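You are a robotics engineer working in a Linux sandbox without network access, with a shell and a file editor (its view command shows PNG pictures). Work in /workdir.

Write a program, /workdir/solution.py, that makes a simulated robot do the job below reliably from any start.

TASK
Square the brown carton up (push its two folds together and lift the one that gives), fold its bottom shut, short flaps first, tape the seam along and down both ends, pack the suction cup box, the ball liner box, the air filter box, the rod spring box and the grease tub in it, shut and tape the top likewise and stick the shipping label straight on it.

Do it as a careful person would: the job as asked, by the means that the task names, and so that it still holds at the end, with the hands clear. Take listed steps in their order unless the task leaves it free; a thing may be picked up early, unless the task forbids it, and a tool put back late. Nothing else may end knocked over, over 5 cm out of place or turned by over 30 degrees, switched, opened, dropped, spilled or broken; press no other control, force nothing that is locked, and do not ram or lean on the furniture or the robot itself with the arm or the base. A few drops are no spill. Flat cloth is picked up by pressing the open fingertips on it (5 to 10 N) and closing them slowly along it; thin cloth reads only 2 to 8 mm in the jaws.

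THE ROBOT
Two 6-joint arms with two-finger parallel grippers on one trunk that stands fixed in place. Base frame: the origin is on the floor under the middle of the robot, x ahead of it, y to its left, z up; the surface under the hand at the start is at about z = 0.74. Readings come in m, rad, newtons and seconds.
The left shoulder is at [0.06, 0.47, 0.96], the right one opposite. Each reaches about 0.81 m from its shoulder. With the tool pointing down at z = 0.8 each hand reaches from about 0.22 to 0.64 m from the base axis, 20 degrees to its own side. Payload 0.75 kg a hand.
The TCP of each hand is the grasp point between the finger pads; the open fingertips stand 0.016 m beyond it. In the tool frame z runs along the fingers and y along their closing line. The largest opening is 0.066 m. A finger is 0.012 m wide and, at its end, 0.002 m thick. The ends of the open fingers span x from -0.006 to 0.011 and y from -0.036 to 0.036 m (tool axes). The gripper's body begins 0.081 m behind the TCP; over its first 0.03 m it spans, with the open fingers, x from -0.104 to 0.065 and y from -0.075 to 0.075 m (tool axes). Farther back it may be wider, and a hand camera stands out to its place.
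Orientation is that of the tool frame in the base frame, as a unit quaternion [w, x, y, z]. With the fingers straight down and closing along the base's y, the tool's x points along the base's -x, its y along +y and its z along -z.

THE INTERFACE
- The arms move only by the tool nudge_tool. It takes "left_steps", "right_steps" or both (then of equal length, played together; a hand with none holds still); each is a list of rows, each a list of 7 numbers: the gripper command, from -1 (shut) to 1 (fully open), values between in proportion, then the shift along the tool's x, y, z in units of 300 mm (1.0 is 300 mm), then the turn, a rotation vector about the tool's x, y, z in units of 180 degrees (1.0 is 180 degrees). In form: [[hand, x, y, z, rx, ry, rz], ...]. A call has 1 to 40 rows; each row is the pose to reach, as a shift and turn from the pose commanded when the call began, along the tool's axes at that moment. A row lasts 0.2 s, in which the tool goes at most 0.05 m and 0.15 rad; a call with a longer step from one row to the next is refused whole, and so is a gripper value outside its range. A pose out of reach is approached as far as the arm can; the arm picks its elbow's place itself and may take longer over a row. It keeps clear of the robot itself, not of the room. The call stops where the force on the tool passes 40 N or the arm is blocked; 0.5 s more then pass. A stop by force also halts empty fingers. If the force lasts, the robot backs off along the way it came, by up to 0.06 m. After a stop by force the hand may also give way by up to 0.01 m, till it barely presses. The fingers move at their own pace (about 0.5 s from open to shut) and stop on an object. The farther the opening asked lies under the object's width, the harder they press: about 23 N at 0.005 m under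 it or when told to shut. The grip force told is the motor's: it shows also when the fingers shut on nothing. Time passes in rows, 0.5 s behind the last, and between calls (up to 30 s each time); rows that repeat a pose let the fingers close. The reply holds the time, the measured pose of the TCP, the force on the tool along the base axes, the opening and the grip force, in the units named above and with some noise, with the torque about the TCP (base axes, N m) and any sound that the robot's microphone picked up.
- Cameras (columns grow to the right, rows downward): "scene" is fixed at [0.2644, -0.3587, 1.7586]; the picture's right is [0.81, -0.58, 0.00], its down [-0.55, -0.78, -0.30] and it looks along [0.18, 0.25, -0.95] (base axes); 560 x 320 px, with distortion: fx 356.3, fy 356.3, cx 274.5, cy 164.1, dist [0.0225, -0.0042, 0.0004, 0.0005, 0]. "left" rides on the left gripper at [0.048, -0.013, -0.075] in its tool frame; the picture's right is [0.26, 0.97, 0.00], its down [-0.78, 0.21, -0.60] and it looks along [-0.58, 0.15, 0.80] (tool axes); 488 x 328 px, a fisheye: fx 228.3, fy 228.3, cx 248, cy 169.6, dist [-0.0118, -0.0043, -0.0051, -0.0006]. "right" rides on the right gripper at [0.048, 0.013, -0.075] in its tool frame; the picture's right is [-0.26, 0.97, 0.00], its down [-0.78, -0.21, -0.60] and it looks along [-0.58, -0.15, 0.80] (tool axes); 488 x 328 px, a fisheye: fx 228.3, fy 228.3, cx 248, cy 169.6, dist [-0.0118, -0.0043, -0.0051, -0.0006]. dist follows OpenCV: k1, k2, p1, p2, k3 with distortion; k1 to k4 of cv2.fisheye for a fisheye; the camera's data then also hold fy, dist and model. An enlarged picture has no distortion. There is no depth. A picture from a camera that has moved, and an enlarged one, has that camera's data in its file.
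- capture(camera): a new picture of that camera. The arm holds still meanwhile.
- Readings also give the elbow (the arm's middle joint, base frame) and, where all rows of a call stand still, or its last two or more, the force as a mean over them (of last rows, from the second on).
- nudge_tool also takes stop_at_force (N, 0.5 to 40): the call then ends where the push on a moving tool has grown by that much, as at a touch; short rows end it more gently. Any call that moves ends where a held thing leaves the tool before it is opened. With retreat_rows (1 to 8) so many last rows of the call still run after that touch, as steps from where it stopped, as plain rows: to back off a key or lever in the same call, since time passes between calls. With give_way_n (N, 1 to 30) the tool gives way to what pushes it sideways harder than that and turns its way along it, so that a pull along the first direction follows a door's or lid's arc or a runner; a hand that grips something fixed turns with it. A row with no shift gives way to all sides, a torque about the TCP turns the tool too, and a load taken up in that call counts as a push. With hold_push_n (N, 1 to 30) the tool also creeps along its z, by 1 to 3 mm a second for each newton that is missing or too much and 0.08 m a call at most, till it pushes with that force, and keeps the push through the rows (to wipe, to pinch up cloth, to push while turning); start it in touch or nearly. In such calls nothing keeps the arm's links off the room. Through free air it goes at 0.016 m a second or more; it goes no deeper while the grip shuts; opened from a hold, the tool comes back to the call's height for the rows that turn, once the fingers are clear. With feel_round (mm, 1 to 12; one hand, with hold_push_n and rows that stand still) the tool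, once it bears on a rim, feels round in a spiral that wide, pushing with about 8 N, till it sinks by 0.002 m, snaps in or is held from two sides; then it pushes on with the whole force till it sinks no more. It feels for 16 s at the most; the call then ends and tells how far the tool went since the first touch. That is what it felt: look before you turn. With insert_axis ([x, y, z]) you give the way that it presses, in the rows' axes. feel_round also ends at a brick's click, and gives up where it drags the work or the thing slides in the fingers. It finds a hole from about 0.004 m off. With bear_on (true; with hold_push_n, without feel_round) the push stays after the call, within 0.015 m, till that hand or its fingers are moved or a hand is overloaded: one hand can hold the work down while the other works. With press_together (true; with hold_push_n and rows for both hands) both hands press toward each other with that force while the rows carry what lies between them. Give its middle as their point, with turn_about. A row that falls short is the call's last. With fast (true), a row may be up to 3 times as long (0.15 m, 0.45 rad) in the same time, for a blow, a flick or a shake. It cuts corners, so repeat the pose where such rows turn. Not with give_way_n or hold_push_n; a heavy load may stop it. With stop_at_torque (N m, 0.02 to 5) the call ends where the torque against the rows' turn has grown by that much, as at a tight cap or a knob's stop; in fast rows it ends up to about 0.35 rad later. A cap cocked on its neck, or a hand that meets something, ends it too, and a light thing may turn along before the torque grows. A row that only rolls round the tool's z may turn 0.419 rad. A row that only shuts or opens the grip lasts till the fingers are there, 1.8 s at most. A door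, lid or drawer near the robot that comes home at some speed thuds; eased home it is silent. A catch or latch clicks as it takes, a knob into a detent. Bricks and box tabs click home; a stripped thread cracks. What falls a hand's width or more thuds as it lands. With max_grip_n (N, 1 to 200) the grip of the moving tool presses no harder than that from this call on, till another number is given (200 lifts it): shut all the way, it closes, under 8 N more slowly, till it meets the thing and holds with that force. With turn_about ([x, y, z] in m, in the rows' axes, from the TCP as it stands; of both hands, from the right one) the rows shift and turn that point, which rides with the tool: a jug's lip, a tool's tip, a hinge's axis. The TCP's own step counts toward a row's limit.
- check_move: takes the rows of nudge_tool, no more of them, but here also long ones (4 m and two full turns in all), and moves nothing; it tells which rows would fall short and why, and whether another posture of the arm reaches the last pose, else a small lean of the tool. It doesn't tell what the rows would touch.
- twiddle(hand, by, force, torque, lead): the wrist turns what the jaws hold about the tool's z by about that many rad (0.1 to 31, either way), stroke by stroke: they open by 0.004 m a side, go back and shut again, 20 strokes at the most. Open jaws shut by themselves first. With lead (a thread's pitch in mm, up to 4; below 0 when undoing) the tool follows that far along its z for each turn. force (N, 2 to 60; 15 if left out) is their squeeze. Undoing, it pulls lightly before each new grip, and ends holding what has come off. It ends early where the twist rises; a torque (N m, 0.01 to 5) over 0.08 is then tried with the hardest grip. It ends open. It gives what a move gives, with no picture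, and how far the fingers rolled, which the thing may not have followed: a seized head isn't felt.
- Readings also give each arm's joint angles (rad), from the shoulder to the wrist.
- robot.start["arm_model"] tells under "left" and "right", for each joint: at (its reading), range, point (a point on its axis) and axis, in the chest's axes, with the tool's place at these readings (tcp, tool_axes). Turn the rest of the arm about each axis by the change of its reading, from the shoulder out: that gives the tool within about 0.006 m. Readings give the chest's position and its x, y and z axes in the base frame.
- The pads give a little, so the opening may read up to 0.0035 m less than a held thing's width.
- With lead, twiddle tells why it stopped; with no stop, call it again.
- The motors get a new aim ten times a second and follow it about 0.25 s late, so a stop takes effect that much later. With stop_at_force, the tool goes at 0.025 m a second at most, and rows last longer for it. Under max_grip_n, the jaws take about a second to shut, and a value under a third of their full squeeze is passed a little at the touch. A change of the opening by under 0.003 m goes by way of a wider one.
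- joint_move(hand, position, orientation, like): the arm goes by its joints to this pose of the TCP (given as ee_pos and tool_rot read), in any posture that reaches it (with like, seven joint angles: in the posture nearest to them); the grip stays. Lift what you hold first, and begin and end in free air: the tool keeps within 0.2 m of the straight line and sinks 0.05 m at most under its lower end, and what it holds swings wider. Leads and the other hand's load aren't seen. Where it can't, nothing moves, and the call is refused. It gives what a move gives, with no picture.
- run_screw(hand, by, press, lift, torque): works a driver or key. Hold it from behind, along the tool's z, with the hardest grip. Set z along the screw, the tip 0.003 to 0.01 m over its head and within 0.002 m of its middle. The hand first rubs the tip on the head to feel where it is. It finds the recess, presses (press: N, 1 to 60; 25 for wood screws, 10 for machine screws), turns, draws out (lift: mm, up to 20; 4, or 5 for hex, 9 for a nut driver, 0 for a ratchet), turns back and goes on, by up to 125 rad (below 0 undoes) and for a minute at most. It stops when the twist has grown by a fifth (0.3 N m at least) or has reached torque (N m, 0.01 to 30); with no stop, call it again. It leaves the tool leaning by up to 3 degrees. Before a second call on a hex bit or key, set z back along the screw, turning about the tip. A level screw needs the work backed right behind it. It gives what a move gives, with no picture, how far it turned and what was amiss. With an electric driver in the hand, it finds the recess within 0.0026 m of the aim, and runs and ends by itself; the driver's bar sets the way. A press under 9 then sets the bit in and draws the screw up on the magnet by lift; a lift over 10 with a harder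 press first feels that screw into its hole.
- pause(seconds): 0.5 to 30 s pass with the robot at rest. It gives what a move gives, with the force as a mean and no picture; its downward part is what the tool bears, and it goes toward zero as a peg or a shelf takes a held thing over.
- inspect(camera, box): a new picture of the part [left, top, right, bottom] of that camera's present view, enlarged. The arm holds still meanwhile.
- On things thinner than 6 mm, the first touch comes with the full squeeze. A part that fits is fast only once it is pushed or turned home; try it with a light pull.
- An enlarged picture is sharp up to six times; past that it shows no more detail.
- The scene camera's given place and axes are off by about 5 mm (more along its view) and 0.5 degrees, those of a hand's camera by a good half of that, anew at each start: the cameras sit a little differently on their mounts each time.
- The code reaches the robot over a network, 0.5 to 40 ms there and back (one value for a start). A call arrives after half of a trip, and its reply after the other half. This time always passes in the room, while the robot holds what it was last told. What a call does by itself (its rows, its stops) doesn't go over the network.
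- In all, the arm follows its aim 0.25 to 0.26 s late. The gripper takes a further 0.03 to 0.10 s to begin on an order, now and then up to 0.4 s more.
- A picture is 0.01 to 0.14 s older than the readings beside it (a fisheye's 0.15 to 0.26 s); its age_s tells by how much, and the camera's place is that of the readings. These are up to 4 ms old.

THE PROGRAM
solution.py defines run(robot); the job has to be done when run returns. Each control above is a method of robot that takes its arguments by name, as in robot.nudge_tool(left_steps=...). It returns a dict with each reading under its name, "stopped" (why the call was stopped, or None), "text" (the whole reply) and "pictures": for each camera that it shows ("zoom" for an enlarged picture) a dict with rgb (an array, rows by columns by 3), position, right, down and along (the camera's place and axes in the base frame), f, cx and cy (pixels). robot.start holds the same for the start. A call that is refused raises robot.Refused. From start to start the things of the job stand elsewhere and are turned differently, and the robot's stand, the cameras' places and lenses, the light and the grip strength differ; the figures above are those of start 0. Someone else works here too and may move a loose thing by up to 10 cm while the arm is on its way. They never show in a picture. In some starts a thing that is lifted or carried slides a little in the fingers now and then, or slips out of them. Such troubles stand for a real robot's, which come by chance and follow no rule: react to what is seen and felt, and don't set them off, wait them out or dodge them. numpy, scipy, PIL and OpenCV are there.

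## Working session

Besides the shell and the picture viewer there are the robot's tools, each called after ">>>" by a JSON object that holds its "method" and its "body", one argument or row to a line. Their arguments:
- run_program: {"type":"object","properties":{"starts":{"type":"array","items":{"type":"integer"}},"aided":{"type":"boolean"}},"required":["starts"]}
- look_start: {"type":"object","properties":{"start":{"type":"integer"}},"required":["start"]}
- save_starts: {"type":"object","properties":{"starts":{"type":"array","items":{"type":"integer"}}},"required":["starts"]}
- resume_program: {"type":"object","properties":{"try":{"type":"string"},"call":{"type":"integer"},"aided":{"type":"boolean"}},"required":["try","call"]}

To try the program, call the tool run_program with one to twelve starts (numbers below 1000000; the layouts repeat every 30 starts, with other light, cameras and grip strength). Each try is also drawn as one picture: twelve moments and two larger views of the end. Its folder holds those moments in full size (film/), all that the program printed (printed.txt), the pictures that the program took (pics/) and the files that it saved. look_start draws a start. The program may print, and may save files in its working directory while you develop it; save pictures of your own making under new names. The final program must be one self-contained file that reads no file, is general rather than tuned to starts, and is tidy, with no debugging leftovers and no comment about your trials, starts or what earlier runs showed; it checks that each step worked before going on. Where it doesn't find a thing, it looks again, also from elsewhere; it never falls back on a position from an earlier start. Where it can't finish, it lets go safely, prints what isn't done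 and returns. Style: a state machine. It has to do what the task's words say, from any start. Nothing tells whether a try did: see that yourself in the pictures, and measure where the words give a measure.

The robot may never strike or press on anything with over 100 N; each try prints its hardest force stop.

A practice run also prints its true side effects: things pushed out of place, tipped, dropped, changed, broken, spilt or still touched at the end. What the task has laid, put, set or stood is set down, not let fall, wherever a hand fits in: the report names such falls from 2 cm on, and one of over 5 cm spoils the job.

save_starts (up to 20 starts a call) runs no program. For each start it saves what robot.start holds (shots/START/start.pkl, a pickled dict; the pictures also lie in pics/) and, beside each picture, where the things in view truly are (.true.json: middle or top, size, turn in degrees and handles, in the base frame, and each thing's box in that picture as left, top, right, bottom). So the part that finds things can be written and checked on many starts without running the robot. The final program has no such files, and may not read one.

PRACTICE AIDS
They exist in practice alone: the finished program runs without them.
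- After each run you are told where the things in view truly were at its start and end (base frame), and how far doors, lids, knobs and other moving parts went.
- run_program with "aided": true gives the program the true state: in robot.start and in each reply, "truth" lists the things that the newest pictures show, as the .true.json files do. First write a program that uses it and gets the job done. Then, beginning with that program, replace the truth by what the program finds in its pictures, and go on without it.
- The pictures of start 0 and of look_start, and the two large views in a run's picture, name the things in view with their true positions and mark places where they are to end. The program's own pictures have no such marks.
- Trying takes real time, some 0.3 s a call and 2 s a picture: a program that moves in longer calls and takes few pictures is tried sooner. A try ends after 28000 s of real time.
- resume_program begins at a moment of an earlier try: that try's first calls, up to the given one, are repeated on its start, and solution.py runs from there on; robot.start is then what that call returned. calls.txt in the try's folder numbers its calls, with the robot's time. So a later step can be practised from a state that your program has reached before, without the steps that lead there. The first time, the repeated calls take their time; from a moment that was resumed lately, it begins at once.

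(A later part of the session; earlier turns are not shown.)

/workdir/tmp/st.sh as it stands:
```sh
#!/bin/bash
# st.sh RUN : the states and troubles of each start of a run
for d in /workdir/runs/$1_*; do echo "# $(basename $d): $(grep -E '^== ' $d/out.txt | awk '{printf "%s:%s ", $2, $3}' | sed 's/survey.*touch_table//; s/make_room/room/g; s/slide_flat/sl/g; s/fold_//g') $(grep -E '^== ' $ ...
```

>>> {"method": "run_program", "body": {
  "starts": [0,1,3,5,8,9,10,12,13,17],
  "aided": true
}}

```text
start 0: the program ran to its end; ended at 557 s after 345 calls; force stops 3, the hardest at 44 N; side effects: none; picture: runs/070_start0/film.png
truly, at the start (base frame, m): brown carton middle [0.368, -0.184, 0.742], turned -77.0 degrees; suction cup box middle [0.286, 0.066, 0.76], turned 102.0 degrees; brown carton inside top [0.324, -0.194, 0.823], turned -77.0 degrees; ball liner box middle [0.487, 0.131, 0.755], turned -11.0 degrees; air filter box middle [0.465, 0.04, 0.76], turned 176.0 degrees; rod spring box middle [0.396, 0.134, 0.754], turned -55.0 degrees; grease tub middle [0.309, 0.17, 0.759], turned 70.0 degrees; shipping label middle [0.617, 0.084, 0.815], turned -76.0 degrees; brown carton left bottom flap middle [0.275, -0.169, 0.748], turned to 0.0 degrees (shut 90.0, open 0.0); brown carton left wall middle [0.36, -0.15, 0.748], turned to 2.0 degrees (shut 90.0, open 0.0); brown carton front bottom flap middle [0.279, -0.204, 0.742], turned to 0.0 degrees (shut 90.0, open 0.0); brown carton left top flap middle [0.446, -0.131, 0.748], turned to 0.0 degrees (shut 90.0, open 0.0); folded teal t-shirt middle [0.386, 0.36, 0.791], turned -90.0 degrees; folded teal t-shirt middle [0.387, 0.355, 0.771], turned -89.0 degrees; brown carton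 front top flap middle [0.457, -0.164, 0.742], turned to 0.0 degrees (shut 90.0, open 0.0); folded teal t-shirt middle [0.385, 0.362, 0.75], turned -91.0 degrees
truly, at the end (base frame, m): brown carton middle [0.368, -0.184, 0.871], turned -37.0 degrees; suction cup box middle [0.284, 0.068, 0.76], turned 103.0 degrees; brown carton inside top [0.417, -0.118, 0.916], turned -37.0 degrees; ball liner box middle [0.487, 0.131, 0.755], turned -11.0 degrees; air filter box middle [0.57, 0.189, 0.76], turned -148.0 degrees; rod spring box middle [0.396, 0.134, 0.754], turned -55.0 degrees; grease tub middle [0.309, 0.17, 0.759], turned 70.0 degrees; shipping label middle [0.617, 0.084, 0.815], turned -76.0 degrees; folded teal t-shirt middle [0.386, 0.36, 0.791], turned -90.0 degrees; folded teal t-shirt middle [0.387, 0.355, 0.771], turned -89.0 degrees; brown carton front bottom flap middle [0.367, -0.184, 0.963], turned to -1.4 degrees (shut 90.0, open 0.0); folded teal t-shirt middle [0.385, 0.362, 0.75], turned -91.0 degrees; brown carton right bottom flap middle [0.482, -0.165, 0.919], turned to 88.8 degrees (shut 90.0, open 0.0); red tape gun middle [0.524, -0.521, 0.769], turned 23.0 degrees; brown carton right wall middle [0.513, -0.19, 0.871], turned to 87.6 degrees (shut 90.0, open 0.0); brown carton front top flap middle [0.368, -0.183, 0.78], turned to 0.7 degrees (shut 90.0, open 0.0)
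truly, parts that move: brown carton left bottom flap turns from 90 (shut) to 0 (open) degrees: 0 at the start, -0.1 to 125.9 on the way, 85.3 at the end; brown carton left wall turns from 90 (shut) to 0 (open) degrees: 2 at the start, 2 to 135 on the way, 87.6 at the end; brown carton front bottom flap turns from 90 (shut) to 0 (open) degrees: 0 at the start, -3.6 to 0.1 on the way, -1.4 at the end; brown carton left top flap turns from 90 (shut) to 0 (open) degrees: 0 at the start, -0.1 to 0 on the way, -0.1 at the end; brown carton front top flap turns from 90 (shut) to 0 (open) degrees: 0 at the start, -0.1 to 1.6 on the way, 0.7 at the end; brown carton back bottom flap turns from 90 (shut) to 0 (open) degrees: 0 at the start, -1.8 to 90 on the way, 50.6 at the end; brown carton back wall turns from 90 (shut) to 0 (open) degrees: 178 at the start, 45 to 178 on the way, 92.4 at the end; brown carton back top flap turns from 90 (shut) to 0 (open) degrees: 0 at the start, -0.1 to 3.4 on the way, -0.1 at the end

start 1: the program ran to its end; ended at 701 s after 440 calls; force stops 0; side effects: none; picture: runs/070_start1/film.png
truly, at the start (base frame, m): brown carton middle [0.326, -0.138, 0.742], turned -73.0 degrees; suction cup box middle [0.342, 0.079, 0.76], turned -104.0 degrees; brown carton inside top [0.283, -0.151, 0.823], turned -73.0 degrees; ball liner box middle [0.371, 0.169, 0.755], turned 50.0 degrees; air filter box middle [0.447, 0.057, 0.76], turned 29.0 degrees; rod spring box middle [0.538, 0.034, 0.754], turned -8.0 degrees; grease tub middle [0.512, 0.147, 0.759], turned 83.0 degrees; shipping label middle [0.642, 0.089, 0.815], turned -65.0 degrees; brown carton back wall middle [0.372, -0.291, 0.751], turned to 178.0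 degrees (shut 90.0, open 0.0); brown carton left top flap middle [0.399, -0.079, 0.748], turned to 0.0 degrees (shut 90.0, open 0.0); brown carton back top flap middle [0.459, -0.264, 0.751], turned to 0.0 degrees (shut 90.0, open 0.0); brown carton left wall middle [0.316, -0.104, 0.748], turned to 2.0 degrees (shut 90.0, open 0.0); brown carton back bottom flap middle [0.284, -0.317, 0.751], turned to 0.0 degrees (shut 90.0, open 0.0); brown carton front top flap middle [0.413, -0.111, 0.742], turned to 0.0 degrees (shut 90.0, open 0.0); brown carton front bottom flap middle [0.238, -0.164, 0.742], turned to 0.0 degrees (shut 90.0, open 0.0); brown carton left bottom flap middle [0.232, -0.129, 0.748], turned to 0.0 degrees (shut 90.0, open 0.0)
truly, at the end (base frame, m): brown carton middle [0.476, -0.105, 0.794], turned -54.0 degrees; suction cup box middle [0.452, -0.219, 0.768], turned 127.0 degrees; brown carton inside top [0.41, -0.153, 0.749], turned -54.0 degrees; ball liner box middle [0.4, -0.093, 0.763], turned 37.0 degrees; air filter box middle [0.383, -0.176, 0.764], turned -143.0 degrees; rod spring box middle [0.538, 0.034, 0.754], turned -8.0 degrees; grease tub middle [0.512, 0.147, 0.759], turned 83.0 degrees; shipping label middle [0.642, 0.089, 0.815], turned -65.0 degrees; folded teal t-shirt middle [0.386, 0.36, 0.791], turned -90.0 degrees; folded teal t-shirt middle [0.387, 0.355, 0.771], turned -89.0 degrees; folded teal t-shirt middle [0.385, 0.362, 0.75], turned -91.0 degrees; brown carton back top flap middle [0.316, -0.229, 0.857], turned to -69.7 degrees (shut 90.0, open 0.0); brown carton right top flap middle [0.48, -0.249, 0.881], turned to 0.6 degrees (shut 90.0, open 0.0); red tape gun middle [0.51, -0.518, 0.769], turned -3.0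 degrees; brown carton right wall middle [0.481, -0.249, 0.793], turned to 88.3 degrees (shut 90.0, open 0.0); brown carton back wall middle [0.347, -0.206, 0.792], turned to 91.7 degrees (shut 90.0, open 0.0)
truly, parts that move: brown carton back wall turns from 90 (shut) to 0 (open) degrees: 178 at the start, 45 to 178 on the way, 91.7 at the end; brown carton left top flap turns from 90 (shut) to 0 (open) degrees: 0 at the start, 0 to 0 on the way, -0 at the end; brown carton back top flap turns from 90 (shut) to 0 (open) degrees: 0 at the start, -134.1 to 3.1 on the way, -69.7 at the end; brown carton left wall turns from 90 (shut) to 0 (open) degrees: 2 at the start, 2 to 135 on the way, 88.3 at the end; brown carton back bottom flap turns from 90 (shut) to 0 (open) degrees: 0 at the start, 0 to 90.3 on the way, 90 at the end; brown carton front top flap turns from 90 (shut) to 0 (open) degrees: 0 at the start, -115 to 3.6 on the way, -58.9 at the end; brown carton front bottom flap turns from 90 (shut) to 0 (open) degrees: 0 at the start, -2.8 to 90.3 on the way, 89.4 at the end; brown carton left bottom flap turns from 90 (shut) to 0 (open) degrees: 0 at the start, -0.1 to 126.2 on the way, 89.7 at the end

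start 3: the program ran to its end; ended at 808 s after 460 calls; force stops 0; side effects: none; picture: runs/070_start3/film.png
truly, at the start (base frame, m): brown carton middle [0.375, -0.109, 0.742], turned -79.0 degrees; suction cup box middle [0.321, 0.086, 0.76], turned -106.0 degrees; brown carton inside top [0.332, -0.117, 0.823], turned -79.0 degrees; ball liner box middle [0.423, 0.174, 0.755], turned -121.0 degrees; air filter box middle [0.583, -0.013, 0.76], turned -66.0 degrees; rod spring box middle [0.436, 0.08, 0.754], turned -14.0 degrees; grease tub middle [0.582, -0.104, 0.759], turned 103.0 degrees; shipping label middle [0.659, 0.156, 0.815], turned -72.0 degrees; brown carton left bottom flap middle [0.283, -0.09, 0.748], turned to 0.0 degrees (shut 90.0, open 0.0); brown carton front bottom flap middle [0.286, -0.126, 0.742], turned to 0.0 degrees (shut 90.0, open 0.0); brown carton left wall middle [0.369, -0.074, 0.748], turned to 2.0 degrees (shut 90.0, open 0.0); brown carton back bottom flap middle [0.315, -0.283, 0.751], turned to 0.0 degrees (shut 90.0, open 0.0); brown carton back wall middle [0.405, -0.266, 0.751], turned to 178.0 degrees (shut 90.0, open 0.0); brown carton left top flap middle [0.455, -0.058, 0.748], turned to 0.0 degrees (shut 90.0, open 0.0); brown carton front top flap middle [0.465, -0.092, 0.742], turned to 0.0 degrees (shut 90.0, open 0.0); brown carton back top flap middle [0.494, -0.249, 0.751], turned to 0.0 degrees (shut 90.0, open 0.0)
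truly, at the end (base frame, m): brown carton middle [0.379, -0.209, 0.871], turned -35.0 degrees; suction cup box middle [0.531, 0.235, 0.76], turned -180.0 degrees; brown carton inside top [0.426, -0.142, 0.916], turned -35.0 degrees; ball liner box middle [0.423, 0.174, 0.755], turned -121.0 degrees; air filter box middle [0.606, -0.27, 0.76], turned -29.0 degrees; rod spring box middle [0.529, 0.134, 0.754], turned -149.0 degrees; grease tub middle [0.682, -0.321, 0.759], turned 72.0 degrees; shipping label middle [0.659, 0.156, 0.815], turned -72.0 degrees; brown carton front bottom flap middle [0.379, -0.209, 0.963], turned to 0.4 degrees (shut 90.0, open 0.0); folded teal t-shirt middle [0.436, 0.41, 0.791], turned -90.0 degrees; folded teal t-shirt middle [0.437, 0.405, 0.771], turned -89.0 degrees; brown carton right bottom flap middle [0.489, -0.186, 0.92], turned to 87.4 degrees (shut 90.0, open 0.0); red tape gun middle [0.516, -0.438, 0.769], turned 15.0 degrees; brown carton right wall middle [0.522, -0.21, 0.871], turned to 89.7 degrees (shut 90.0, open 0.0); brown carton front top flap middle [0.379, -0.209, 0.78], turned to 0.7 degrees (shut 90.0, open 0.0); brown carton left bottom flap middle [0.364, -0.098, 0.92], turned to 87.2 degrees (shut 90.0, open 0.0)
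truly, parts that move: brown carton left bottom flap turns from 90 (shut) to 0 (open) degrees: 0 at the start, 0 to 126.6 on the way, 87.2 at the end; brown carton front bottom flap turns from 90 (shut) to 0 (open) degrees: 0 at the start, -2.3 to 9.9 on the way, 0.4 at the end; brown carton left wall turns from 90 (shut) to 0 (open) degrees: 2 at the start, 2 to 135 on the way, 89.7 at the end; brown carton back bottom flap turns from 90 (shut) to 0 (open) degrees: 0 at the start, 0 to 90.4 on the way, 52.3 at the end; brown carton back wall turns from 90 (shut) to 0 (open) degrees: 178 at the start, 45 to 178 on the way, 90.3 at the end; brown carton left top flap turns from 90 (shut) to 0 (open) degrees: 0 at the start, -0.1 to 0 on the way, -0.1 at the end; brown carton front top flap turns from 90 (shut) to 0 (open) degrees: 0 at the start, -0.8 to 4.9 on the way, 0.7 at the end; brown carton back top flap turns from 90 (shut) to 0 (open) degrees: 0 at the start, -0.1 to 18.2 on the way, 10.2 at the end

start 5: the program ran to its end; ended at 600 s after 370 calls; force stops 0; side effects: none; picture: runs/070_start5/film.png
truly, at the start (base frame, m): brown carton middle [0.371, -0.15, 0.742], turned -86.0 degrees; suction cup box middle [0.354, 0.047, 0.76], turned -158.0 degrees; brown carton inside top [0.326, -0.154, 0.823], turned -86.0 degrees; ball liner box middle [0.289, 0.16, 0.755], turned 68.0 degrees; air filter box middle [0.505, 0.054, 0.76], turned -159.0 degrees; rod spring box middle [0.494, 0.175, 0.754], turned -60.0 degrees; grease tub middle [0.562, -0.071, 0.759], turned -166.0 degrees; shipping label middle [0.635, 0.11, 0.815], turned -86.0 degrees; brown carton left bottom flap middle [0.281, -0.122, 0.748], turned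 to 0.0 degrees (shut 90.0, open 0.0); brown carton left wall middle [0.368, -0.115, 0.748], turned to 2.0 degrees (shut 90.0, open 0.0); brown carton front bottom flap middle [0.28, -0.157, 0.742], turned to 0.0 degrees (shut 90.0, open 0.0); brown carton back bottom flap middle [0.292, -0.317, 0.751], turned to 0.0 degrees (shut 90.0, open 0.0); brown carton left top flap middle [0.455, -0.108, 0.748], turned to 0.0 degrees (shut 90.0, open 0.0); brown carton back wall middle [0.383, -0.309, 0.751], turned to 178.0 degrees (shut 90.0, open 0.0); brown carton front top flap middle [0.462, -0.143, 0.742], turned to 0.0 degrees (shut 90.0, open 0.0); folded teal t-shirt middle [0.386, 0.36, 0.791], turned -90.0 degrees
truly, at the end (base frame, m): brown carton middle [0.365, -0.234, 0.871], turned -36.0 degrees; suction cup box middle [0.403, 0.123, 0.76], turned -180.0 degrees; brown carton inside top [0.413, -0.167, 0.916], turned -36.0 degrees; ball liner box middle [0.289, 0.16, 0.755], turned 68.0 degrees; air filter box middle [0.555, 0.018, 0.76], turned -156.0 degrees; rod spring box middle [0.494, 0.175, 0.754], turned -60.0 degrees; grease tub middle [0.622, -0.255, 0.759], turned 166.0 degrees; shipping label middle [0.635, 0.11, 0.815], turned -86.0 degrees; brown carton front bottom flap middle [0.365, -0.234, 0.963], turned to -1.3 degrees (shut 90.0, open 0.0); folded teal t-shirt middle [0.386, 0.36, 0.791], turned -90.0 degrees; folded teal t-shirt middle [0.387, 0.355, 0.771], turned -89.0 degrees; folded teal t-shirt middle [0.385, 0.362, 0.75], turned -91.0 degrees; brown carton right bottom flap middle [0.478, -0.212, 0.919], turned to 88.8 degrees (shut 90.0, open 0.0); brown carton right wall middle [0.51, -0.237, 0.871], turned to 87.6 degrees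 (shut 90.0, open 0.0); red tape gun middle [0.494, -0.484, 0.769], turned 9.0 degrees; brown carton back bottom flap middle [0.447, -0.131, 0.947], turned to 52.4 degrees (shut 90.0, open 0.0)
truly, parts that move: brown carton left bottom flap turns from 90 (shut) to 0 (open) degrees: 0 at the start, -0.2 to 126.2 on the way, 85.5 at the end; brown carton left wall turns from 90 (shut) to 0 (open) degrees: 2 at the start, 2 to 135.1 on the way, 87.6 at the end; brown carton front bottom flap turns from 90 (shut) to 0 (open) degrees: 0 at the start, -5.1 to 6.1 on the way, -1.3 at the end; brown carton back bottom flap turns from 90 (shut) to 0 (open) degrees: 0 at the start, -2 to 90.3 on the way, 52.4 at the end; brown carton left top flap turns from 90 (shut) to 0 (open) degrees: 0 at the start, -0.2 to 0 on the way, -0.1 at the end; brown carton back wall turns from 90 (shut) to 0 (open) degrees: 178 at the start, 45 to 178 on the way, 92.4 at the end; brown carton front top flap turns from 90 (shut) to 0 (open) degrees: 0 at the start, -0.4 to 2.9 on the way, 0.1 at the end; brown carton back top flap turns from 90 (shut) to 0 (open) degrees: 0 at the start, 0 to 14.4 on the way, 0.4 at the end

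start 8: the program ran to its end; ended at 320 s after 214 calls; force stops 0; side effects: none; picture: runs/070_start8/film.png
truly, at the start (base frame, m): brown carton middle [0.402, -0.097, 0.742], turned -67.0 degrees; suction cup box middle [0.324, 0.144, 0.76], turned -89.0 degrees; brown carton inside top [0.36, -0.114, 0.823], turned -67.0 degrees; ball liner box middle [0.359, 0.225, 0.755], turned -86.0 degrees; air filter box middle [0.477, 0.103, 0.76], turned -88.0 degrees; rod spring box middle [0.501, 0.246, 0.754], turned 110.0 degrees; grease tub middle [0.566, 0.128, 0.759], turned -72.0 degrees; shipping label middle [0.653, 0.133, 0.815], turned -86.0 degrees; brown carton left bottom flap middle [0.307, -0.098, 0.748], turned to 0.0 degrees (shut 90.0, open 0.0); brown carton front bottom flap middle [0.317, -0.132, 0.742], turned to 0.0 degrees (shut 90.0, open 0.0); brown carton left wall middle [0.388, -0.064, 0.748], turned to 2.0 degrees (shut 90.0, open 0.0); folded teal t-shirt middle [0.436, 0.41, 0.791], turned -90.0 degrees; folded teal t-shirt middle [0.437, 0.405, 0.771], turned -89.0 degrees; brown carton back bottom flap middle [0.379, -0.28, 0.751], turned to 0.0 degrees (shut 90.0, open 0.0); folded teal t-shirt middle [0.435, 0.412, 0.75], turned -91.0 degrees; brown carton left top flap middle [0.468, -0.03, 0.748], turned to 0.0 degrees (shut 90.0, open 0.0)
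truly, at the end (base frame, m): brown carton middle [0.352, -0.19, 0.871], turned -35.0 degrees; suction cup box middle [0.324, 0.144, 0.76], turned -89.0 degrees; brown carton inside top [0.399, -0.124, 0.916], turned -35.0 degrees; ball liner box middle [0.359, 0.225, 0.755], turned -86.0 degrees; air filter box middle [0.477, 0.103, 0.76], turned -88.0 degrees; rod spring box middle [0.501, 0.246, 0.754], turned 110.0 degrees; grease tub middle [0.566, 0.128, 0.759], turned -72.0 degrees; shipping label middle [0.653, 0.133, 0.815], turned -86.0 degrees; folded teal t-shirt middle [0.436, 0.41, 0.791], turned -90.0 degrees; folded teal t-shirt middle [0.437, 0.405, 0.771], turned -89.0 degrees; folded teal t-shirt middle [0.435, 0.412, 0.75], turned -91.0 degrees; brown carton front bottom flap middle [0.37, -0.164, 0.947], turned to 52.6 degrees (shut 90.0, open 0.0); brown carton right bottom flap middle [0.463, -0.168, 0.92], turned to 88.1 degrees (shut 90.0, open 0.0); brown carton right wall middle [0.495, -0.192, 0.871], turned to 88.9 degrees (shut 90.0, open 0.0); red tape gun middle [0.537, -0.424, 0.769], turned 24.0 degrees; brown carton front top flap middle [0.352, -0.19, 0.78], turned to 0.2 degrees (shut 90.0, open 0.0)
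truly, parts that move: brown carton left bottom flap turns from 90 (shut) to 0 (open) degrees: 0 at the start, 0 to 127.4 on the way, 88.1 at the end; brown carton front bottom flap turns from 90 (shut) to 0 (open) degrees: 0 at the start, -6.8 to 90.3 on the way, 52.6 at the end; brown carton left wall turns from 90 (shut) to 0 (open) degrees: 2 at the start, 2 to 135 on the way, 88.9 at the end; brown carton back bottom flap turns from 90 (shut) to 0 (open) degrees: 0 at the start, -1 to 90.3 on the way, 53.1 at the end; brown carton left top flap turns from 90 (shut) to 0 (open) degrees: 0 at the start, 0 to 0 on the way, -0 at the end; brown carton front top flap turns from 90 (shut) to 0 (open) degrees: 0 at the start, 0 to 2.9 on the way, 0.2 at the end; brown carton back wall turns from 90 (shut) to 0 (open) degrees: 178 at the start, 45 to 178 on the way, 91.1 at the end; brown carton back top flap turns from 90 (shut) to 0 (open) degrees: 0 at the start, -0.5 to 3.3 on the way, 3.2 at the end

start 9: the program ran to its end; ended at 1203 s after 717 calls; force stops 0; side effects: kit label is still touched; picture: runs/070_start9/film.png
truly, at the start (base frame, m): suction cup box middle [0.324, 0.103, 0.76], turned -176.0 degrees; brown carton inside top [0.365, -0.095, 0.823], turned -90.0 degrees; ball liner box middle [0.295, 0.19, 0.755], turned -90.0 degrees; air filter box middle [0.44, 0.096, 0.76], turned 127.0 degrees; rod spring box middle [0.471, 0.218, 0.754], turned 67.0 degrees; grease tub middle [0.386, 0.185, 0.759], turned -86.0 degrees; shipping label middle [0.59, 0.14, 0.815], turned -90.0 degrees; brown carton front bottom flap middle [0.319, -0.095, 0.742], turned to 0.0 degrees (shut 90.0, open 0.0); brown carton left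 bottom flap middle [0.323, -0.06, 0.748], turned to 0.0 degrees (shut 90.0, open 0.0); brown carton back bottom flap middle [0.319, -0.255, 0.751], turned to 0.0 degrees (shut 90.0, open 0.0); brown carton left wall middle [0.41, -0.06, 0.748], turned to 2.0 degrees (shut 90.0, open 0.0); brown carton back wall middle [0.41, -0.255, 0.751], turned to 178.0 degrees (shut 90.0, open 0.0); brown carton left top flap middle [0.497, -0.06, 0.748], turned to 0.0 degrees (shut 90.0, open 0.0); brown carton front top flap middle [0.501, -0.095, 0.742], turned to 0.0 degrees (shut 90.0, open 0.0); brown carton back top flap middle [0.501, -0.255, 0.751], turned to 0.0 degrees (shut 90.0, open 0.0); folded teal t-shirt middle [0.386, 0.41, 0.791], turned -90.0 degrees
truly, at the end (base frame, m): brown carton middle [0.502, -0.092, 0.793], turned -41.0 degrees; grease tub middle [0.475, -0.138, 0.763], turned -158.0 degrees; shipping label middle [0.342, 0.367, 0.995], turned -170.0 degrees; folded teal t-shirt middle [0.386, 0.41, 0.791], turned -90.0 degrees; folded teal t-shirt middle [0.387, 0.405, 0.771], turned -89.0 degrees; folded teal t-shirt middle [0.385, 0.412, 0.75], turned -91.0 degrees; red tape gun middle [0.453, -0.481, 0.769], turned 10.0 degrees; brown carton back top flap middle [0.425, -0.188, 0.844], turned to 89.5 degrees (shut 90.0, open 0.0); brown carton back wall middle [0.398, -0.218, 0.792], turned to 91.9 degrees (shut 90.0, open 0.0); brown carton right top flap middle [0.507, -0.206, 0.84], turned to 89.7 degrees (shut 90.0, open 0.0); brown carton right wall middle [0.538, -0.232, 0.793], turned to 88.1 degrees (shut 90.0, open 0.0); brown carton left top flap middle [0.394, -0.104, 0.84], turned to 89.7 degrees (shut 90.0, open 0.0); brown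 carton front top flap middle [0.475, -0.122, 0.844], turned to 90.0 degrees (shut 90.0, open 0.0); grey cloth tray middle [0.645, 0.42, 0.752], turned -90.0 degrees
truly, parts that move: brown carton front bottom flap turns from 90 (shut) to 0 (open) degrees: 0 at the start, -2.1 to 90.3 on the way, 89.7 at the end; brown carton left bottom flap turns from 90 (shut) to 0 (open) degrees: 0 at the start, 0 to 127 on the way, 89.7 at the end; brown carton back bottom flap turns from 90 (shut) to 0 (open) degrees: 0 at the start, 0 to 90.3 on the way, 89.7 at the end; brown carton left wall turns from 90 (shut) to 0 (open) degrees: 2 at the start, 2 to 135 on the way, 88.1 at the end; brown carton back wall turns from 90 (shut) to 0 (open) degrees: 178 at the start, 45 to 178 on the way, 91.9 at the end; brown carton left top flap turns from 90 (shut) to 0 (open) degrees: 0 at the start, 0 to 125.7 on the way, 89.7 at the end; brown carton front top flap turns from 90 (shut) to 0 (open) degrees: 0 at the start, -109.1 to 90.3 on the way, 90 at the end; brown carton back top flap turns from 90 (shut) to 0 (open) degrees: 0 at the start, -133.4 to 90.3 on the way, 89.5 at the end

start 10: the program ran to its end; ended at 1286 s after 765 calls; force stops 0; side effects: none; picture: runs/070_start10/film.png
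truly, at the start (base frame, m): suction cup box middle [0.354, 0.104, 0.76], turned -36.0 degrees; brown carton inside top [0.384, -0.107, 0.823], turned -93.0 degrees; ball liner box middle [0.363, 0.23, 0.755], turned -82.0 degrees; air filter box middle [0.46, 0.201, 0.76], turned -13.0 degrees; rod spring box middle [0.446, 0.106, 0.754], turned -164.0 degrees; grease tub middle [0.546, 0.118, 0.759], turned 150.0 degrees; shipping label middle [0.66, 0.182, 0.815], turned -94.0 degrees; brown carton left bottom flap middle [0.344, -0.07, 0.748], turned to 0.0 degrees (shut 90.0, open 0.0); brown carton front bottom flap middle [0.338, -0.104, 0.742], turned to 0.0 degrees (shut 90.0, open 0.0); brown carton left wall middle [0.431, -0.075, 0.748], turned to 2.0 degrees (shut 90.0, open 0.0); brown carton back bottom flap middle [0.328, -0.264, 0.751], turned to 0.0 degrees (shut 90.0, open 0.0); brown carton back wall middle [0.419, -0.269, 0.751], turned to 178.0 degrees (shut 90.0, open 0.0); brown carton left top flap middle [0.518, -0.08, 0.748], turned to 0.0 degrees (shut 90.0, open 0.0); brown carton front top flap middle [0.52, -0.115, 0.742], turned to 0.0 degrees (shut 90.0, open 0.0); brown carton back top flap middle [0.51, -0.275, 0.751], turned to 0.0 degrees (shut 90.0, open 0.0); folded teal t-shirt middle [0.436, 0.41, 0.791], turned -90.0 degrees
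truly, at the end (base frame, m): brown carton middle [0.446, -0.178, 0.793], turned -100.0 degrees; suction cup box middle [0.348, -0.229, 0.768], turned 168.0 degrees; brown carton inside top [0.366, -0.163, 0.748], turned -100.0 degrees; ball liner box middle [0.408, -0.108, 0.763], turned -13.0 degrees; air filter box middle [0.327, -0.153, 0.763], turned -14.0 degrees; rod spring box middle [0.352, -0.078, 0.762], turned -16.0 degrees; grease tub middle [0.391, -0.176, 0.763], turned 164.0 degrees; shipping label middle [0.66, 0.182, 0.815], turned -94.0 degrees; folded teal t-shirt middle [0.436, 0.41, 0.791], turned -90.0 degrees; folded teal t-shirt middle [0.437, 0.405, 0.771], turned -89.0 degrees; brown carton right top flap middle [0.351, -0.241, 0.855], turned to 68.4 degrees (shut 90.0, open 0.0); folded teal t-shirt middle [0.435, 0.412, 0.75], turned -91.0 degrees; brown carton right wall middle [0.345, -0.279, 0.793], turned to 89.6 degrees (shut 90.0, open 0.0); brown carton front top flap middle [0.464, -0.181, 0.881], turned to -26.5 degrees (shut 90.0, open 0.0); brown carton back top flap middle [0.276, -0.148, 0.883], turned to -12.7 degrees (shut 90.0, open 0.0); brown carton right bottom flap middle [0.352, -0.239, 0.746], turned to 89.7 degrees (shut 90.0, open 0.0)
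truly, parts that move: brown carton left bottom flap turns from 90 (shut) to 0 (open) degrees: 0 at the start, 0 to 126.1 on the way, 89.7 at the end; brown carton front bottom flap turns from 90 (shut) to 0 (open) degrees: 0 at the start, -5 to 90.3 on the way, 89.6 at the end; brown carton left wall turns from 90 (shut) to 0 (open) degrees: 2 at the start, 2 to 135 on the way, 89.6 at the end; brown carton back bottom flap turns from 90 (shut) to 0 (open) degrees: 0 at the start, 0 to 90.3 on the way, 89.6 at the end; brown carton back wall turns from 90 (shut) to 0 (open) degrees: 178 at the start, 45 to 178 on the way, 90.4 at the end; brown carton left top flap turns from 90 (shut) to 0 (open) degrees: 0 at the start, 0 to 125.6 on the way, 66.8 at the end; brown carton front top flap turns from 90 (shut) to 0 (open) degrees: 0 at the start, -114.3 to 5.3 on the way, -26.5 at the end; brown carton back top flap turns from 90 (shut) to 0 (open) degrees: 0 at the start, -130.4 to 8.2 on the way, -12.7 at the end

start 12: the program ran to its end; ended at 669 s after 400 calls; force stops 0; side effects: none; picture: runs/070_start12/film.png
truly, at the start (base frame, m): brown carton middle [0.395, -0.179, 0.742], turned -92.0 degrees; suction cup box middle [0.344, 0.15, 0.76], turned -64.0 degrees; brown carton inside top [0.35, -0.178, 0.823], turned -92.0 degrees; ball liner box middle [0.508, -0.009, 0.755], turned -29.0 degrees; air filter box middle [0.423, 0.031, 0.76], turned -112.0 degrees; rod spring box middle [0.306, -0.004, 0.754], turned -53.0 degrees; grease tub middle [0.483, 0.141, 0.759], turned -99.0 degrees; shipping label middle [0.626, 0.12, 0.815], turned -64.0 degrees; brown carton back top flap middle [0.481, -0.342, 0.751],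 turned to 0.0 degrees (shut 90.0, open 0.0); brown carton back wall middle [0.39, -0.339, 0.751], turned to 178.0 degrees (shut 90.0, open 0.0); brown carton front top flap middle [0.486, -0.182, 0.742], turned to 0.0 degrees (shut 90.0, open 0.0); brown carton left top flap middle [0.483, -0.147, 0.748], turned to 0.0 degrees (shut 90.0, open 0.0); brown carton left wall middle [0.396, -0.144, 0.748], turned to 2.0 degrees (shut 90.0, open 0.0); brown carton back bottom flap middle [0.298, -0.336, 0.751], turned to 0.0 degrees (shut 90.0, open 0.0); brown carton front bottom flap middle [0.303, -0.176, 0.742], turned to 0.0 degrees (shut 90.0, open 0.0); brown carton left bottom flap middle [0.308, -0.141, 0.748], turned to 0.0 degrees (shut 90.0, open 0.0)
truly, at the end (base frame, m): brown carton middle [0.384, -0.211, 0.871], turned -31.0 degrees; suction cup box middle [0.344, 0.15, 0.76], turned -64.0 degrees; brown carton inside top [0.426, -0.14, 0.916], turned -31.0 degrees; ball liner box middle [0.597, -0.286, 0.755], turned -29.0 degrees; air filter box middle [0.269, 0.093, 0.76], turned 90.0 degrees; rod spring box middle [0.6, -0.409, 0.754], turned 119.0 degrees; grease tub middle [0.483, 0.141, 0.759], turned -99.0 degrees; shipping label middle [0.626, 0.12, 0.815], turned -64.0 degrees; folded teal t-shirt middle [0.386, 0.36, 0.791], turned -90.0 degrees; folded teal t-shirt middle [0.387, 0.355, 0.771], turned -89.0 degrees; folded teal t-shirt middle [0.385, 0.362, 0.75], turned -91.0 degrees; brown carton front bottom flap middle [0.405, -0.176, 0.922], turned to 90.0 degrees (shut 90.0, open 0.0); brown carton right bottom flap middle [0.495, -0.179, 0.918], turned to 90.0 degrees (shut 90.0, open 0.0); red tape gun middle [0.492, -0.509, 0.769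], turned 1.0 degrees; brown carton left bottom flap middle [0.362, -0.105, 0.918], turned to 89.7 degrees (shut 90.0, open 0.0); brown carton front top flap middle [0.384, -0.211, 0.78], turned to -0.0 degrees (shut 90.0, open 0.0)
truly, parts that move: brown carton back top flap turns from 90 (shut) to 0 (open) degrees: 0 at the start, -2.7 to 11.8 on the way, 0.5 at the end; brown carton back wall turns from 90 (shut) to 0 (open) degrees: 178 at the start, 45 to 178 on the way, 92.4 at the end; brown carton front top flap turns from 90 (shut) to 0 (open) degrees: 0 at the start, -2.1 to 3.6 on the way, -0 at the end; brown carton left top flap turns from 90 (shut) to 0 (open) degrees: 0 at the start, 0 to 0 on the way, -0 at the end; brown carton left wall turns from 90 (shut) to 0 (open) degrees: 2 at the start, 2 to 135 on the way, 87.6 at the end; brown carton back bottom flap turns from 90 (shut) to 0 (open) degrees: 0 at the start, 0 to 90.3 on the way, 90 at the end; brown carton front bottom flap turns from 90 (shut) to 0 (open) degrees: 0 at the start, -2.5 to 90.3 on the way, 90 at the end; brown carton left bottom flap turns from 90 (shut) to 0 (open) degrees: 0 at the start, -0.1 to 126.5 on the way, 89.7 at the end

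start 13: the program ran to its end; ended at 297 s after 202 calls; force stops 0; side effects: none; picture: runs/070_start13/film.png
truly, at the start (base frame, m): suction cup box middle [0.342, 0.102, 0.76], turned 13.0 degrees; brown carton inside top [0.347, -0.193, 0.823], turned -72.0 degrees; ball liner box middle [0.435, 0.176, 0.755], turned 127.0 degrees; air filter box middle [0.548, 0.158, 0.76], turned -81.0 degrees; rod spring box middle [0.531, 0.008, 0.754], turned -86.0 degrees; grease tub middle [0.506, 0.08, 0.759], turned -40.0 degrees; shipping label middle [0.652, 0.092, 0.815], turned -108.0 degrees; brown carton back wall middle [0.439, -0.33, 0.751], turned to 178.0 degrees (shut 90.0, open 0.0); brown carton back bottom flap middle [0.353, -0.359, 0.751], turned to 0.0 degrees (shut 90.0, open 0.0); brown carton back top flap middle [0.526, -0.302, 0.751], turned to 0.0 degrees (shut 90.0, open 0.0); brown carton left wall middle [0.378, -0.145, 0.748], turned to 2.0 degrees (shut 90.0, open 0.0); brown carton front bottom flap middle [0.302, -0.208, 0.742], turned to 0.0 degrees (shut 90.0, open 0.0); brown carton front top flap middle [0.475, -0.15, 0.742], turned to 0.0 degrees (shut 90.0, open 0.0); brown carton left bottom flap middle [0.295, -0.173, 0.748], turned to 0.0 degrees (shut 90.0, open 0.0); brown carton left top flap middle [0.461, -0.118, 0.748], turned to 0.0 degrees (shut 90.0, open 0.0); red tape gun middle [0.525, -0.497, 0.769], turned 7.0 degrees
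truly, at the end (base frame, m): suction cup box middle [0.342, 0.102, 0.76], turned 13.0 degrees; brown carton inside top [0.352, -0.15, 0.824], turned -85.0 degrees; ball liner box middle [0.435, 0.176, 0.755], turned 127.0 degrees; air filter box middle [0.548, 0.158, 0.76], turned -81.0 degrees; rod spring box middle [0.676, -0.379, 0.754], turned -122.0 degrees; grease tub middle [0.506, 0.08, 0.759], turned -40.0 degrees; shipping label middle [0.652, 0.092, 0.815], turned -108.0 degrees; folded teal t-shirt middle [0.436, 0.36, 0.791], turned -90.0 degrees; folded teal t-shirt middle [0.437, 0.355, 0.771], turned -89.0 degrees; folded teal t-shirt middle [0.435, 0.362, 0.75], turned -91.0 degrees; brown carton back bottom flap middle [0.32, -0.313, 0.751], turned to 0.5 degrees (shut 90.0, open 0.0); brown carton back wall middle [0.411, -0.305, 0.751], turned to 178.0 degrees (shut 90.0, open 0.0); red tape gun middle [0.525, -0.497, 0.769], turned 7.0 degrees; brown carton back top flap middle [0.502, -0.297, 0.751], turned to 0.4 degrees (shut 90.0, open 0.0)
truly, parts that move: brown carton back wall turns from 90 (shut) to 0 (open) degrees: 178 at the start, 178 to 178 on the way, 178 at the end; brown carton back bottom flap turns from 90 (shut) to 0 (open) degrees: 0 at the start, 0 to 0.5 on the way, 0.5 at the end; brown carton back top flap turns from 90 (shut) to 0 (open) degrees: 0 at the start, 0 to 0.4 on the way, 0.4 at the end; brown carton left wall turns from 90 (shut) to 0 (open) degrees: 2 at the start, 2 to 2.1 on the way, 2 at the end; brown carton front bottom flap turns from 90 (shut) to 0 (open) degrees: 0 at the start, 0 to 0.1 on the way, -0 at the end; brown carton front top flap turns from 90 (shut) to 0 (open) degrees: 0 at the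 start, 0 to 0.1 on the way, 0 at the end; brown carton left bottom flap turns from 90 (shut) to 0 (open) degrees: 0 at the start, 0 to 0.2 on the way, 0.2 at the end; brown carton left top flap turns from 90 (shut) to 0 (open) degrees: 0 at the start, 0 to 0.2 on the way, 0.2 at the end

start 17: the program ran to its end; ended at 1156 s after 694 calls; force stops 2, the hardest at 40 N; side effects: none; picture: runs/070_start17/film.png
truly, at the start (base frame, m): suction cup box middle [0.314, 0.095, 0.76], turned -101.0 degrees; brown carton inside top [0.428, -0.133, 0.823], turned -80.0 degrees; ball liner box middle [0.412, 0.084, 0.755], turned 23.0 degrees; air filter box middle [0.549, 0.162, 0.76], turned 61.0 degrees; rod spring box middle [0.458, 0.163, 0.754], turned 80.0 degrees; grease tub middle [0.364, 0.203, 0.759], turned -139.0 degrees; shipping label middle [0.69, 0.141, 0.815], turned -112.0 degrees; brown carton left bottom flap middle [0.379, -0.106, 0.748], turned to 0.0 degrees (shut 90.0, open 0.0); brown carton front bottom flap middle [0.382, -0.141, 0.742], turned to 0.0 degrees (shut 90.0, open 0.0); brown carton left wall middle [0.465, -0.09, 0.748], turned to 2.0 degrees (shut 90.0, open 0.0); brown carton back bottom flap middle [0.41, -0.298, 0.751], turned to 0.0 degrees (shut 90.0, open 0.0); brown carton back wall middle [0.5, -0.282, 0.751], turned to 178.0 degrees (shut 90.0, open 0.0); brown carton left top flap middle [0.551, -0.074, 0.748], turned to 0.0 degrees (shut 90.0, open 0.0); brown carton front top flap middle [0.561, -0.108, 0.742], turned to 0.0 degrees (shut 90.0, open 0.0); folded teal t-shirt middle [0.436, 0.41, 0.791], turned -90.0 degrees; folded teal t-shirt middle [0.437, 0.405, 0.771], turned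 -89.0 degrees
truly, at the end (base frame, m): brown carton middle [0.479, -0.107, 0.796], turned -47.0 degrees; grease tub middle [0.449, -0.153, 0.764], turned -37.0 degrees; shipping label middle [0.69, 0.141, 0.815], turned -112.0 degrees; folded teal t-shirt middle [0.436, 0.41, 0.791], turned -90.0 degrees; folded teal t-shirt middle [0.437, 0.405, 0.771], turned -89.0 degrees; folded teal t-shirt middle [0.435, 0.412, 0.75], turned -91.0 degrees; brown carton back top flap middle [0.393, -0.196, 0.845], turned to 89.1 degrees (shut 90.0, open 0.0); brown carton right top flap middle [0.471, -0.222, 0.841], turned to 89.7 degrees (shut 90.0, open 0.0); brown carton back wall middle [0.364, -0.222, 0.792], turned to 92.4 degrees (shut 90.0, open 0.0); red tape gun middle [0.549, -0.468, 0.769], turned 8.0 degrees; brown carton right wall middle [0.501, -0.25, 0.794], turned to 87.6 degrees (shut 90.0, open 0.0); brown carton front top flap middle [0.449, -0.135, 0.846], turned to 90.0 degrees (shut 90.0, open 0.0); brown carton left top flap middle [0.37, -0.108, 0.841], turned to 89.7 degrees (shut 90.0, open 0.0)
truly, parts that move: brown carton left bottom flap turns from 90 (shut) to 0 (open) degrees: 0 at the start, -0.1 to 126.6 on the way, 89.7 at the end; brown carton front bottom flap turns from 90 (shut) to 0 (open) degrees: 0 at the start, -2.2 to 90.3 on the way, 88.6 at the end; brown carton left wall turns from 90 (shut) to 0 (open) degrees: 2 at the start, 2 to 135 on the way, 87.6 at the end; brown carton back bottom flap turns from 90 (shut) to 0 (open) degrees: 0 at the start, 0 to 90.3 on the way, 88.6 at the end; brown carton back wall turns from 90 (shut) to 0 (open) degrees: 178 at the start, 45 to 178 on the way, 92.4 at the end; brown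 carton left top flap turns from 90 (shut) to 0 (open) degrees: 0 at the start, -0.1 to 125.1 on the way, 89.7 at the end; brown carton front top flap turns from 90 (shut) to 0 (open) degrees: 0 at the start, -121.5 to 90.3 on the way, 90 at the end; brown carton back top flap turns from 90 (shut) to 0 (open) degrees: 0 at the start, -137.8 to 90.3 on the way, 89.1 at the end
```

```bash
cd /workdir; tmp/st.sh 070
```

```text
# 070_start0: 0: 69:room 90:sl 97:room 102:sl 102:square_up 123:stand_up 136:short 149:long 208:take_gun 221:take_gun 233:tape 266:long 319:long 344:end  t=555 cpu=41
take_gun: stopped in row 7 (right hand): the force on the tool passed its limit at 44 N (the readings are from after the stop); the commanded pose is now the measured one
tape: stopped in row 8 (left hand): the force on the tool passed its limit at 40 N (the readings are from after the stop); the commanded pose is now the measured one
fold_long: stopped in row 5 (left hand): the held thing left the tool; the commanded pose is now the measured one
fold_long: the work is out of the right hand's reach
Not done: the job stopped at "fold_long" on the carton's bottom.
# 070_start1: 0: 84:room 106:sl 113:room 118:sl 125:room 130:sl 130:square_up 151:stand_up 164:short 178:long 220:take_gun 232:tape 265:turn_over 281:spread 296:pack 334:pack 372:pack 411:pack 427:pack 439:end  t=700 cpu=42
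pack: a finger came down on the rod spring box
Not done: the job stopped at "pack" on the carton's top.
# 070_start10: 0: 96:room 99:sl 106:room 111:sl 111:square_up 135:stand_up 151:short 165:long 207:take_gun 219:tape 254:turn_over 269:spread 284:pack 307:pack 344:pack 379:pack 419:pack 454:gather 466:short 480:long 540:long 599:take_gun 622:take_gun 635:tape 665:long 725:take_gun 738:tape 760:end  t=1286 cpu=72
fold_long: stopped in row 3 (left hand): the arm was blocked (hand on something outside); the commanded pose is now the measured one
take_gun: stopped in row 10 (right hand): the held thing left the tool; the commanded pose is now the measured one
tape: the work is out of the left hand's reach
tape: the work is out of the right hand's reach
Not done: the job stopped at "tape" on the carton's top.
# 070_start12: 0: 93:room 150:sl 157:room 164:sl 164:square_up 186:stand_up 198:short 210:long 253:take_gun 268:tape 308:long 365:take_gun 380:tape 399:end  t=669 cpu=38
tape: the tape did not run off the roll
tape: the work is out of the right hand's reach
Not done: the job stopped at "tape" on the carton's bottom.
# 070_start13: 0: 71:room 92:sl 99:room 104:sl 104:square_up 132:room 135:sl 135:square_up 161:stand_up 173:short 190:short 201:end  t=296 cpu=29
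square_up: the fold did not give
fold_short: a short flap did not stay folded
Not done: the job stopped at "fold_short" on the carton's bottom.
# 070_start17: 0: 105:room 126:sl 133:room 138:sl 138:square_up 163:stand_up 176:short 192:long 234:take_gun 246:tape 278:turn_over 293:spread 308:pack 328:pack 341:pack 380:pack 416:pack 454:pack 488:gather 500:short 514:long 573:take_gun 586:tape 613:long 653:long 693:end  t=1156 cpu=74
pack: the ball liner box has been moved
tape: the work is out of the left hand's reach
fold_long: stopped in row 8 (right hand): the force on the tool passed its limit at 40 N (the readings are from after the stop); the commanded pose is now the measured on
Not done: the job stopped at "fold_long" on the carton's top.
# 070_start3: 0: 86:room 115:room 169:sl 176:room 181:sl 188:room 193:sl 193:square_up 214:stand_up 226:short 239:long 275:long 316:take_gun 328:tape 367:long 408:take_gun 420:tape 459:end  t=808 cpu=48
make_room: the rod spring box is not in the left hand
fold_long: stopped in row 8 (left hand): the held thing left the tool; the commanded pose is now the measured one
tape: the tape did not run off the roll
Not done: the job stopped at "tape" on the carton's bottom.
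# 070_start5: 0: 71:room 108:sl 108:square_up 130:stand_up 143:short 156:long 215:take_gun 226:tape 247:long 308:long 369:end  t=600 cpu=45
tape: the work is out of the right hand's reach
fold_long: left hand out of reach, approached as far as the arm can: row 4 (row 4: the arm would meet the other arm; short by 0.006 m and 0.0 rad)
fold_long: left hand out of reach, approached as far as the arm can: row 4 (row 4: the arm would meet the other arm; short by 0.007 m and 0.0 rad)
Not done: the job stopped at "fold_long" on the carton's bottom.
# 070_start8: 0: 68:room 72:sl 79:room 84:sl 84:square_up 107:stand_up 120:short 133:long 192:take_gun 203:take_gun 213:end  t=320 cpu=23
take_gun: the tape gun has been moved
Not done: the job stopped at "take_gun" on the carton's bottom.
# 070_start9: 0: 87:room 90:sl 97:room 102:sl 102:square_up 125:stand_up 139:short 152:long 195:take_gun 207:tape 240:turn_over 256:spread 271:pack 310:pack 348:pack 384:pack 422:pack 458:gather 469:short 483:long 542:take_gun 555:tape 577:long 634:take_gun 646:tape 681:take_label 692:lay_label 701:take_label 707:take_label 713:end  t=1203 cpu=70
tape: the work is out of the right hand's reach
lay_label: joint_move was refused: it found no way there; nothing moved
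take_label: the label is not to be seen
Not done: the job stopped at "take_label" on the carton's top.
```

```bash
cd /workdir
cat > tmp/seg.sh <<'EOF'
#!/bin/bash
# seg.sh RUN_START FROM TO [width]: log lines between two calls, without swings
awk -v a=$2 -v b=$3 '{n=($1=="==")?$2:$1; if(n ~ /^[0-9]+$/) cur=n+0; if(cur>=a && cur<=b && !($2=="s" && $0 !~ />>/)) print}' /workdir/runs/$1/out.txt | sed 's/^  //; s/ cpu[ =][0-9.]*//; s/rip rip/rip2/g; s/rip2 rip2/rip4/g' | cut -c1-${4:-200}
EOF
chmod +x tmp/seg.sh; tmp/seg.sh 070_start12 268 308 190; echo; tmp/seg.sh 070_start1 232 262 190
```

```text
268 m R (560 -526 1005) lag(-1 1 -9) F(1 -1 -7) w22 >> GUN(593 -502 1021)15/6
== 268 tape t=385
270 m R (422 -321 1045) lag(1 -3 -3) F(4 4 -6) w22 >> GUN(415 -367 1047)-83/86
271 m R (428 -313 991) lag(-0 -3 -4) F(0 -1 -2) w22 >> GUN(421 -358 999)-85/79
272 m R (428 -313 990) lag(-0 -3 -5) F(0 0 -1) w22 
SEAT Seat(droop=27.25, along=-0.18525, across=-0.013) {'name': 'red tape gun', 'centre': [0.421, -0.358, 0.998], 'size': [0.307, 0.125, 0.058], 'yaw': -85.0, 'tilt': 79, 'foot_top_z': [0.888
274 SEE carton (414 -143) yaw 149 skew -1 flaps [90. 90. 90. 90.] ERR (2 1) 0.2 true lb90 lw88 fb88 bb90 bw92 rb90 lt-0 q 0.55
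275 m R (496 -228 1313) lag(2 4 -8) F(-0 1 -7) w22 >> GUN(514 -260 1282)-35/90
276 m R (578 -209 1156) lag(1 1 -7) F(-6 -2 -7) w22 >> GUN(587 -244 1124)-85/77
277 m R (579 -208 1160) lag(2 2 -3) F(-0 1 -3) w22 
278 m R (564 -201 1046) lag(1 0 1) F(0 0 -1) w22 >> GUN(575 -237 1014)-77/78
279 m R (522 -189 1043) lag(13 -19 -2) F(12 -0 -3) w22 >> GUN(534 -224 1012)-68/80
281 m R (518 -181 1110) lag(7 -10 3) F(8 -0 0) w22 >> GUN(531 -215 1079)-61/83
282 m R (462 -142 1117) lag(2 -2 10) F(6 2 2) w22 rip2 >> GUN(476 -175 1085)-62/83
283 m L (374 26 981) lag(-0 -1 -1) F(3 -6 -1) w66 >> C(414 -140 916)149
286 m L (441 -100 947) lag(1 1 3) F(0 -0 3) w0 
287 m L (444 -105 928) lag(3 -4 28) F(-2 0 12) w0 
289 m R (246 -13 1080) lag(3 -2 5) F(1 -4 1) w22 snap >> GUN(270 -50 1068)-43/84
290 m R (150 43 977) lag(2 -3 -3) F(1 -3 -3) w22 >> GUN(175 6 988)-41/88
291 m R (176 24 975) lag(-11 2 -5) F(-5 7 -7) w22 >> C(422 -147 916)151 GUN(201 -13 985)-40/88
292 m R (176 24 926) lag(-11 2 -2) F(-3 -0 -1) w22 >> GUN(202 -13 936)-40/88
293 m R (183 23 1104) lag(-2 -0 -9) F(-1 2 -8) w22 >> GUN(208 -15 1096)-44/83
294 m R (389 -99 1213) lag(-2 -0 -4) F(-4 -4 -9) w22 >> GUN(407 -135 1187)-55/81
295 m L (442 -100 995) lag(1 1 -4) F(0 -1 -4) w0 
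296 m R (328 -176 1351) lag(1 -2 -3) F(3 -0 -4) w22 >> GUN(349 -205 1322)-20/98
298 m R (544 -526 964) lag(-3 2 -1) F(-7 0 -5) w22 >> GUN(584 -507 973)8/8
299 m R (445 -527 758) lag(3 1 4) F(1 0 2) w22 >> GUN(488 -513 772)0/1
300 m R (444 -527 757) lag(3 1 4) F(0 0 2) w50 
301 m R (443 -526 878) lag(2 2 4) F(1 0 -3) w50 
tape: the tape did not run off the roll
302 m L (442 -99 1003) lag(2 1 4) F(-0 -1 -2) w12 
303 m L (435 -69 1082) lag(0 -1 -0) F(-3 2 -3) w12 
304 s L (331 359 1035) lag(1 -1 1) F(3 -2 3) w12 >> ft0
305 m R (444 -527 880) lag(3 1 6) F(1 -1 -2) w62 
306 m R (435 -525 976) lag(0 3 3) F(1 -0 -3) w62 
== 308 fold_long t=502

232 m R (568 -544 1009) lag(-3 0 -6) F(5 -1 -4) w22 >> GUN(612 -513 998)11/32
== 232 tape t=339
234 m R (344 -322 1030) lag(-1 -4 -3) F(2 4 -5) w22 >> GUN(367 -363 1024)-43/100
235 m R (348 -313 987) lag(-0 -2 -8) F(-0 -4 -4) w22 >> GUN(371 -354 987)-47/91
236 m R (348 -313 987) lag(0 -2 -7) F(0 -2 -4) w22 
SEAT Seat(droop=50.25, along=-0.19925, across=-0.008249999999999999) {'name': 'red tape gun', 'centre': [0.371, -0.354, 0.987], 'size': [0.307, 0.125, 0.058], 'yaw': -47.0, 'tilt': 90, 'foot
238 SEE carton (412 -142) yaw 148 skew -1 flaps [90. 90. 90. 90.] ERR (-1 -5) 0.1 true lb90 lw88 fb89 bb90 bw92 rb90 lt-0 q 0.61
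239 m R (489 -250 1322) lag(5 -1 -7) F(-6 -0 -12) w22 >> GUN(515 -268 1287)4/104
240 m R (568 -224 1166) lag(1 -5 -6) F(-8 -4 -10) w22 >> GUN(583 -244 1128)-30/90
241 m R (568 -219 1173) lag(1 -1 0) F(-8 -4 -11) w22 >> GUN(584 -239 1135)-23/91
242 m R (553 -206 1057) lag(-0 4 2) F(-0 2 -1) w22 >> GUN(570 -226 1020)-24/91
243 m R (516 -193 1054) lag(17 -16 -1) F(14 0 -3) w22 >> GUN(534 -216 1019)-28/91
245 m R (507 -181 1122) lag(5 -3 5) F(8 2 2) w22 rip2 >> GUN(525 -203 1086)-24/92
246 m R (452 -145 1123) lag(1 2 6) F(5 3 2) w22 >> GUN(470 -167 1086)-25/92
247 m L (376 27 983) lag(0 -0 1) F(4 -6 0) w66 snap rip 
250 m L (442 -100 947) lag(3 -1 3) F(1 -1 2) w0 
251 m L (444 -104 929) lag(5 -3 30) F(3 -4 14) w0 
253 m R (231 -8 1088) lag(-1 2 5) F(1 -6 -1) w22 rip4 rip2 rip >> GUN(261 -43 1071)-30/91
254 m R (134 48 980) lag(-2 -0 -1) F(3 -6 -3) w22 >> GUN(165 12 991)-31/90
255 m R (160 31 977) lag(-15 5 -4) F(-6 10 -7) w22 rip >> GUN(192 -5 987)-30/90
256 m R (161 30 928) lag(-14 5 -1) F(-3 -1 -1) w22 rip2 >> C(415 -135 916)148 GUN(192 -5 938)-30/91
257 m R (169 28 1113) lag(-6 3 -5) F(-1 2 -7) w22 snap >> GUN(200 -8 1102)-31/90
258 m R (377 -99 1227) lag(-4 4 1) F(-4 -5 -10) w22 >> GUN(399 -127 1195)-30/91
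259 m L (440 -99 995) lag(1 1 -4) F(0 1 -3) w0 
260 m R (322 -181 1358) lag(-4 6 0) F(-1 1 -8) w22 >> GUN(352 -201 1323)4/107
262 m R (557 -542 966) lag(1 3 2) F(0 0 -2) w22 >> GUN(604 -514 949)7/41
```

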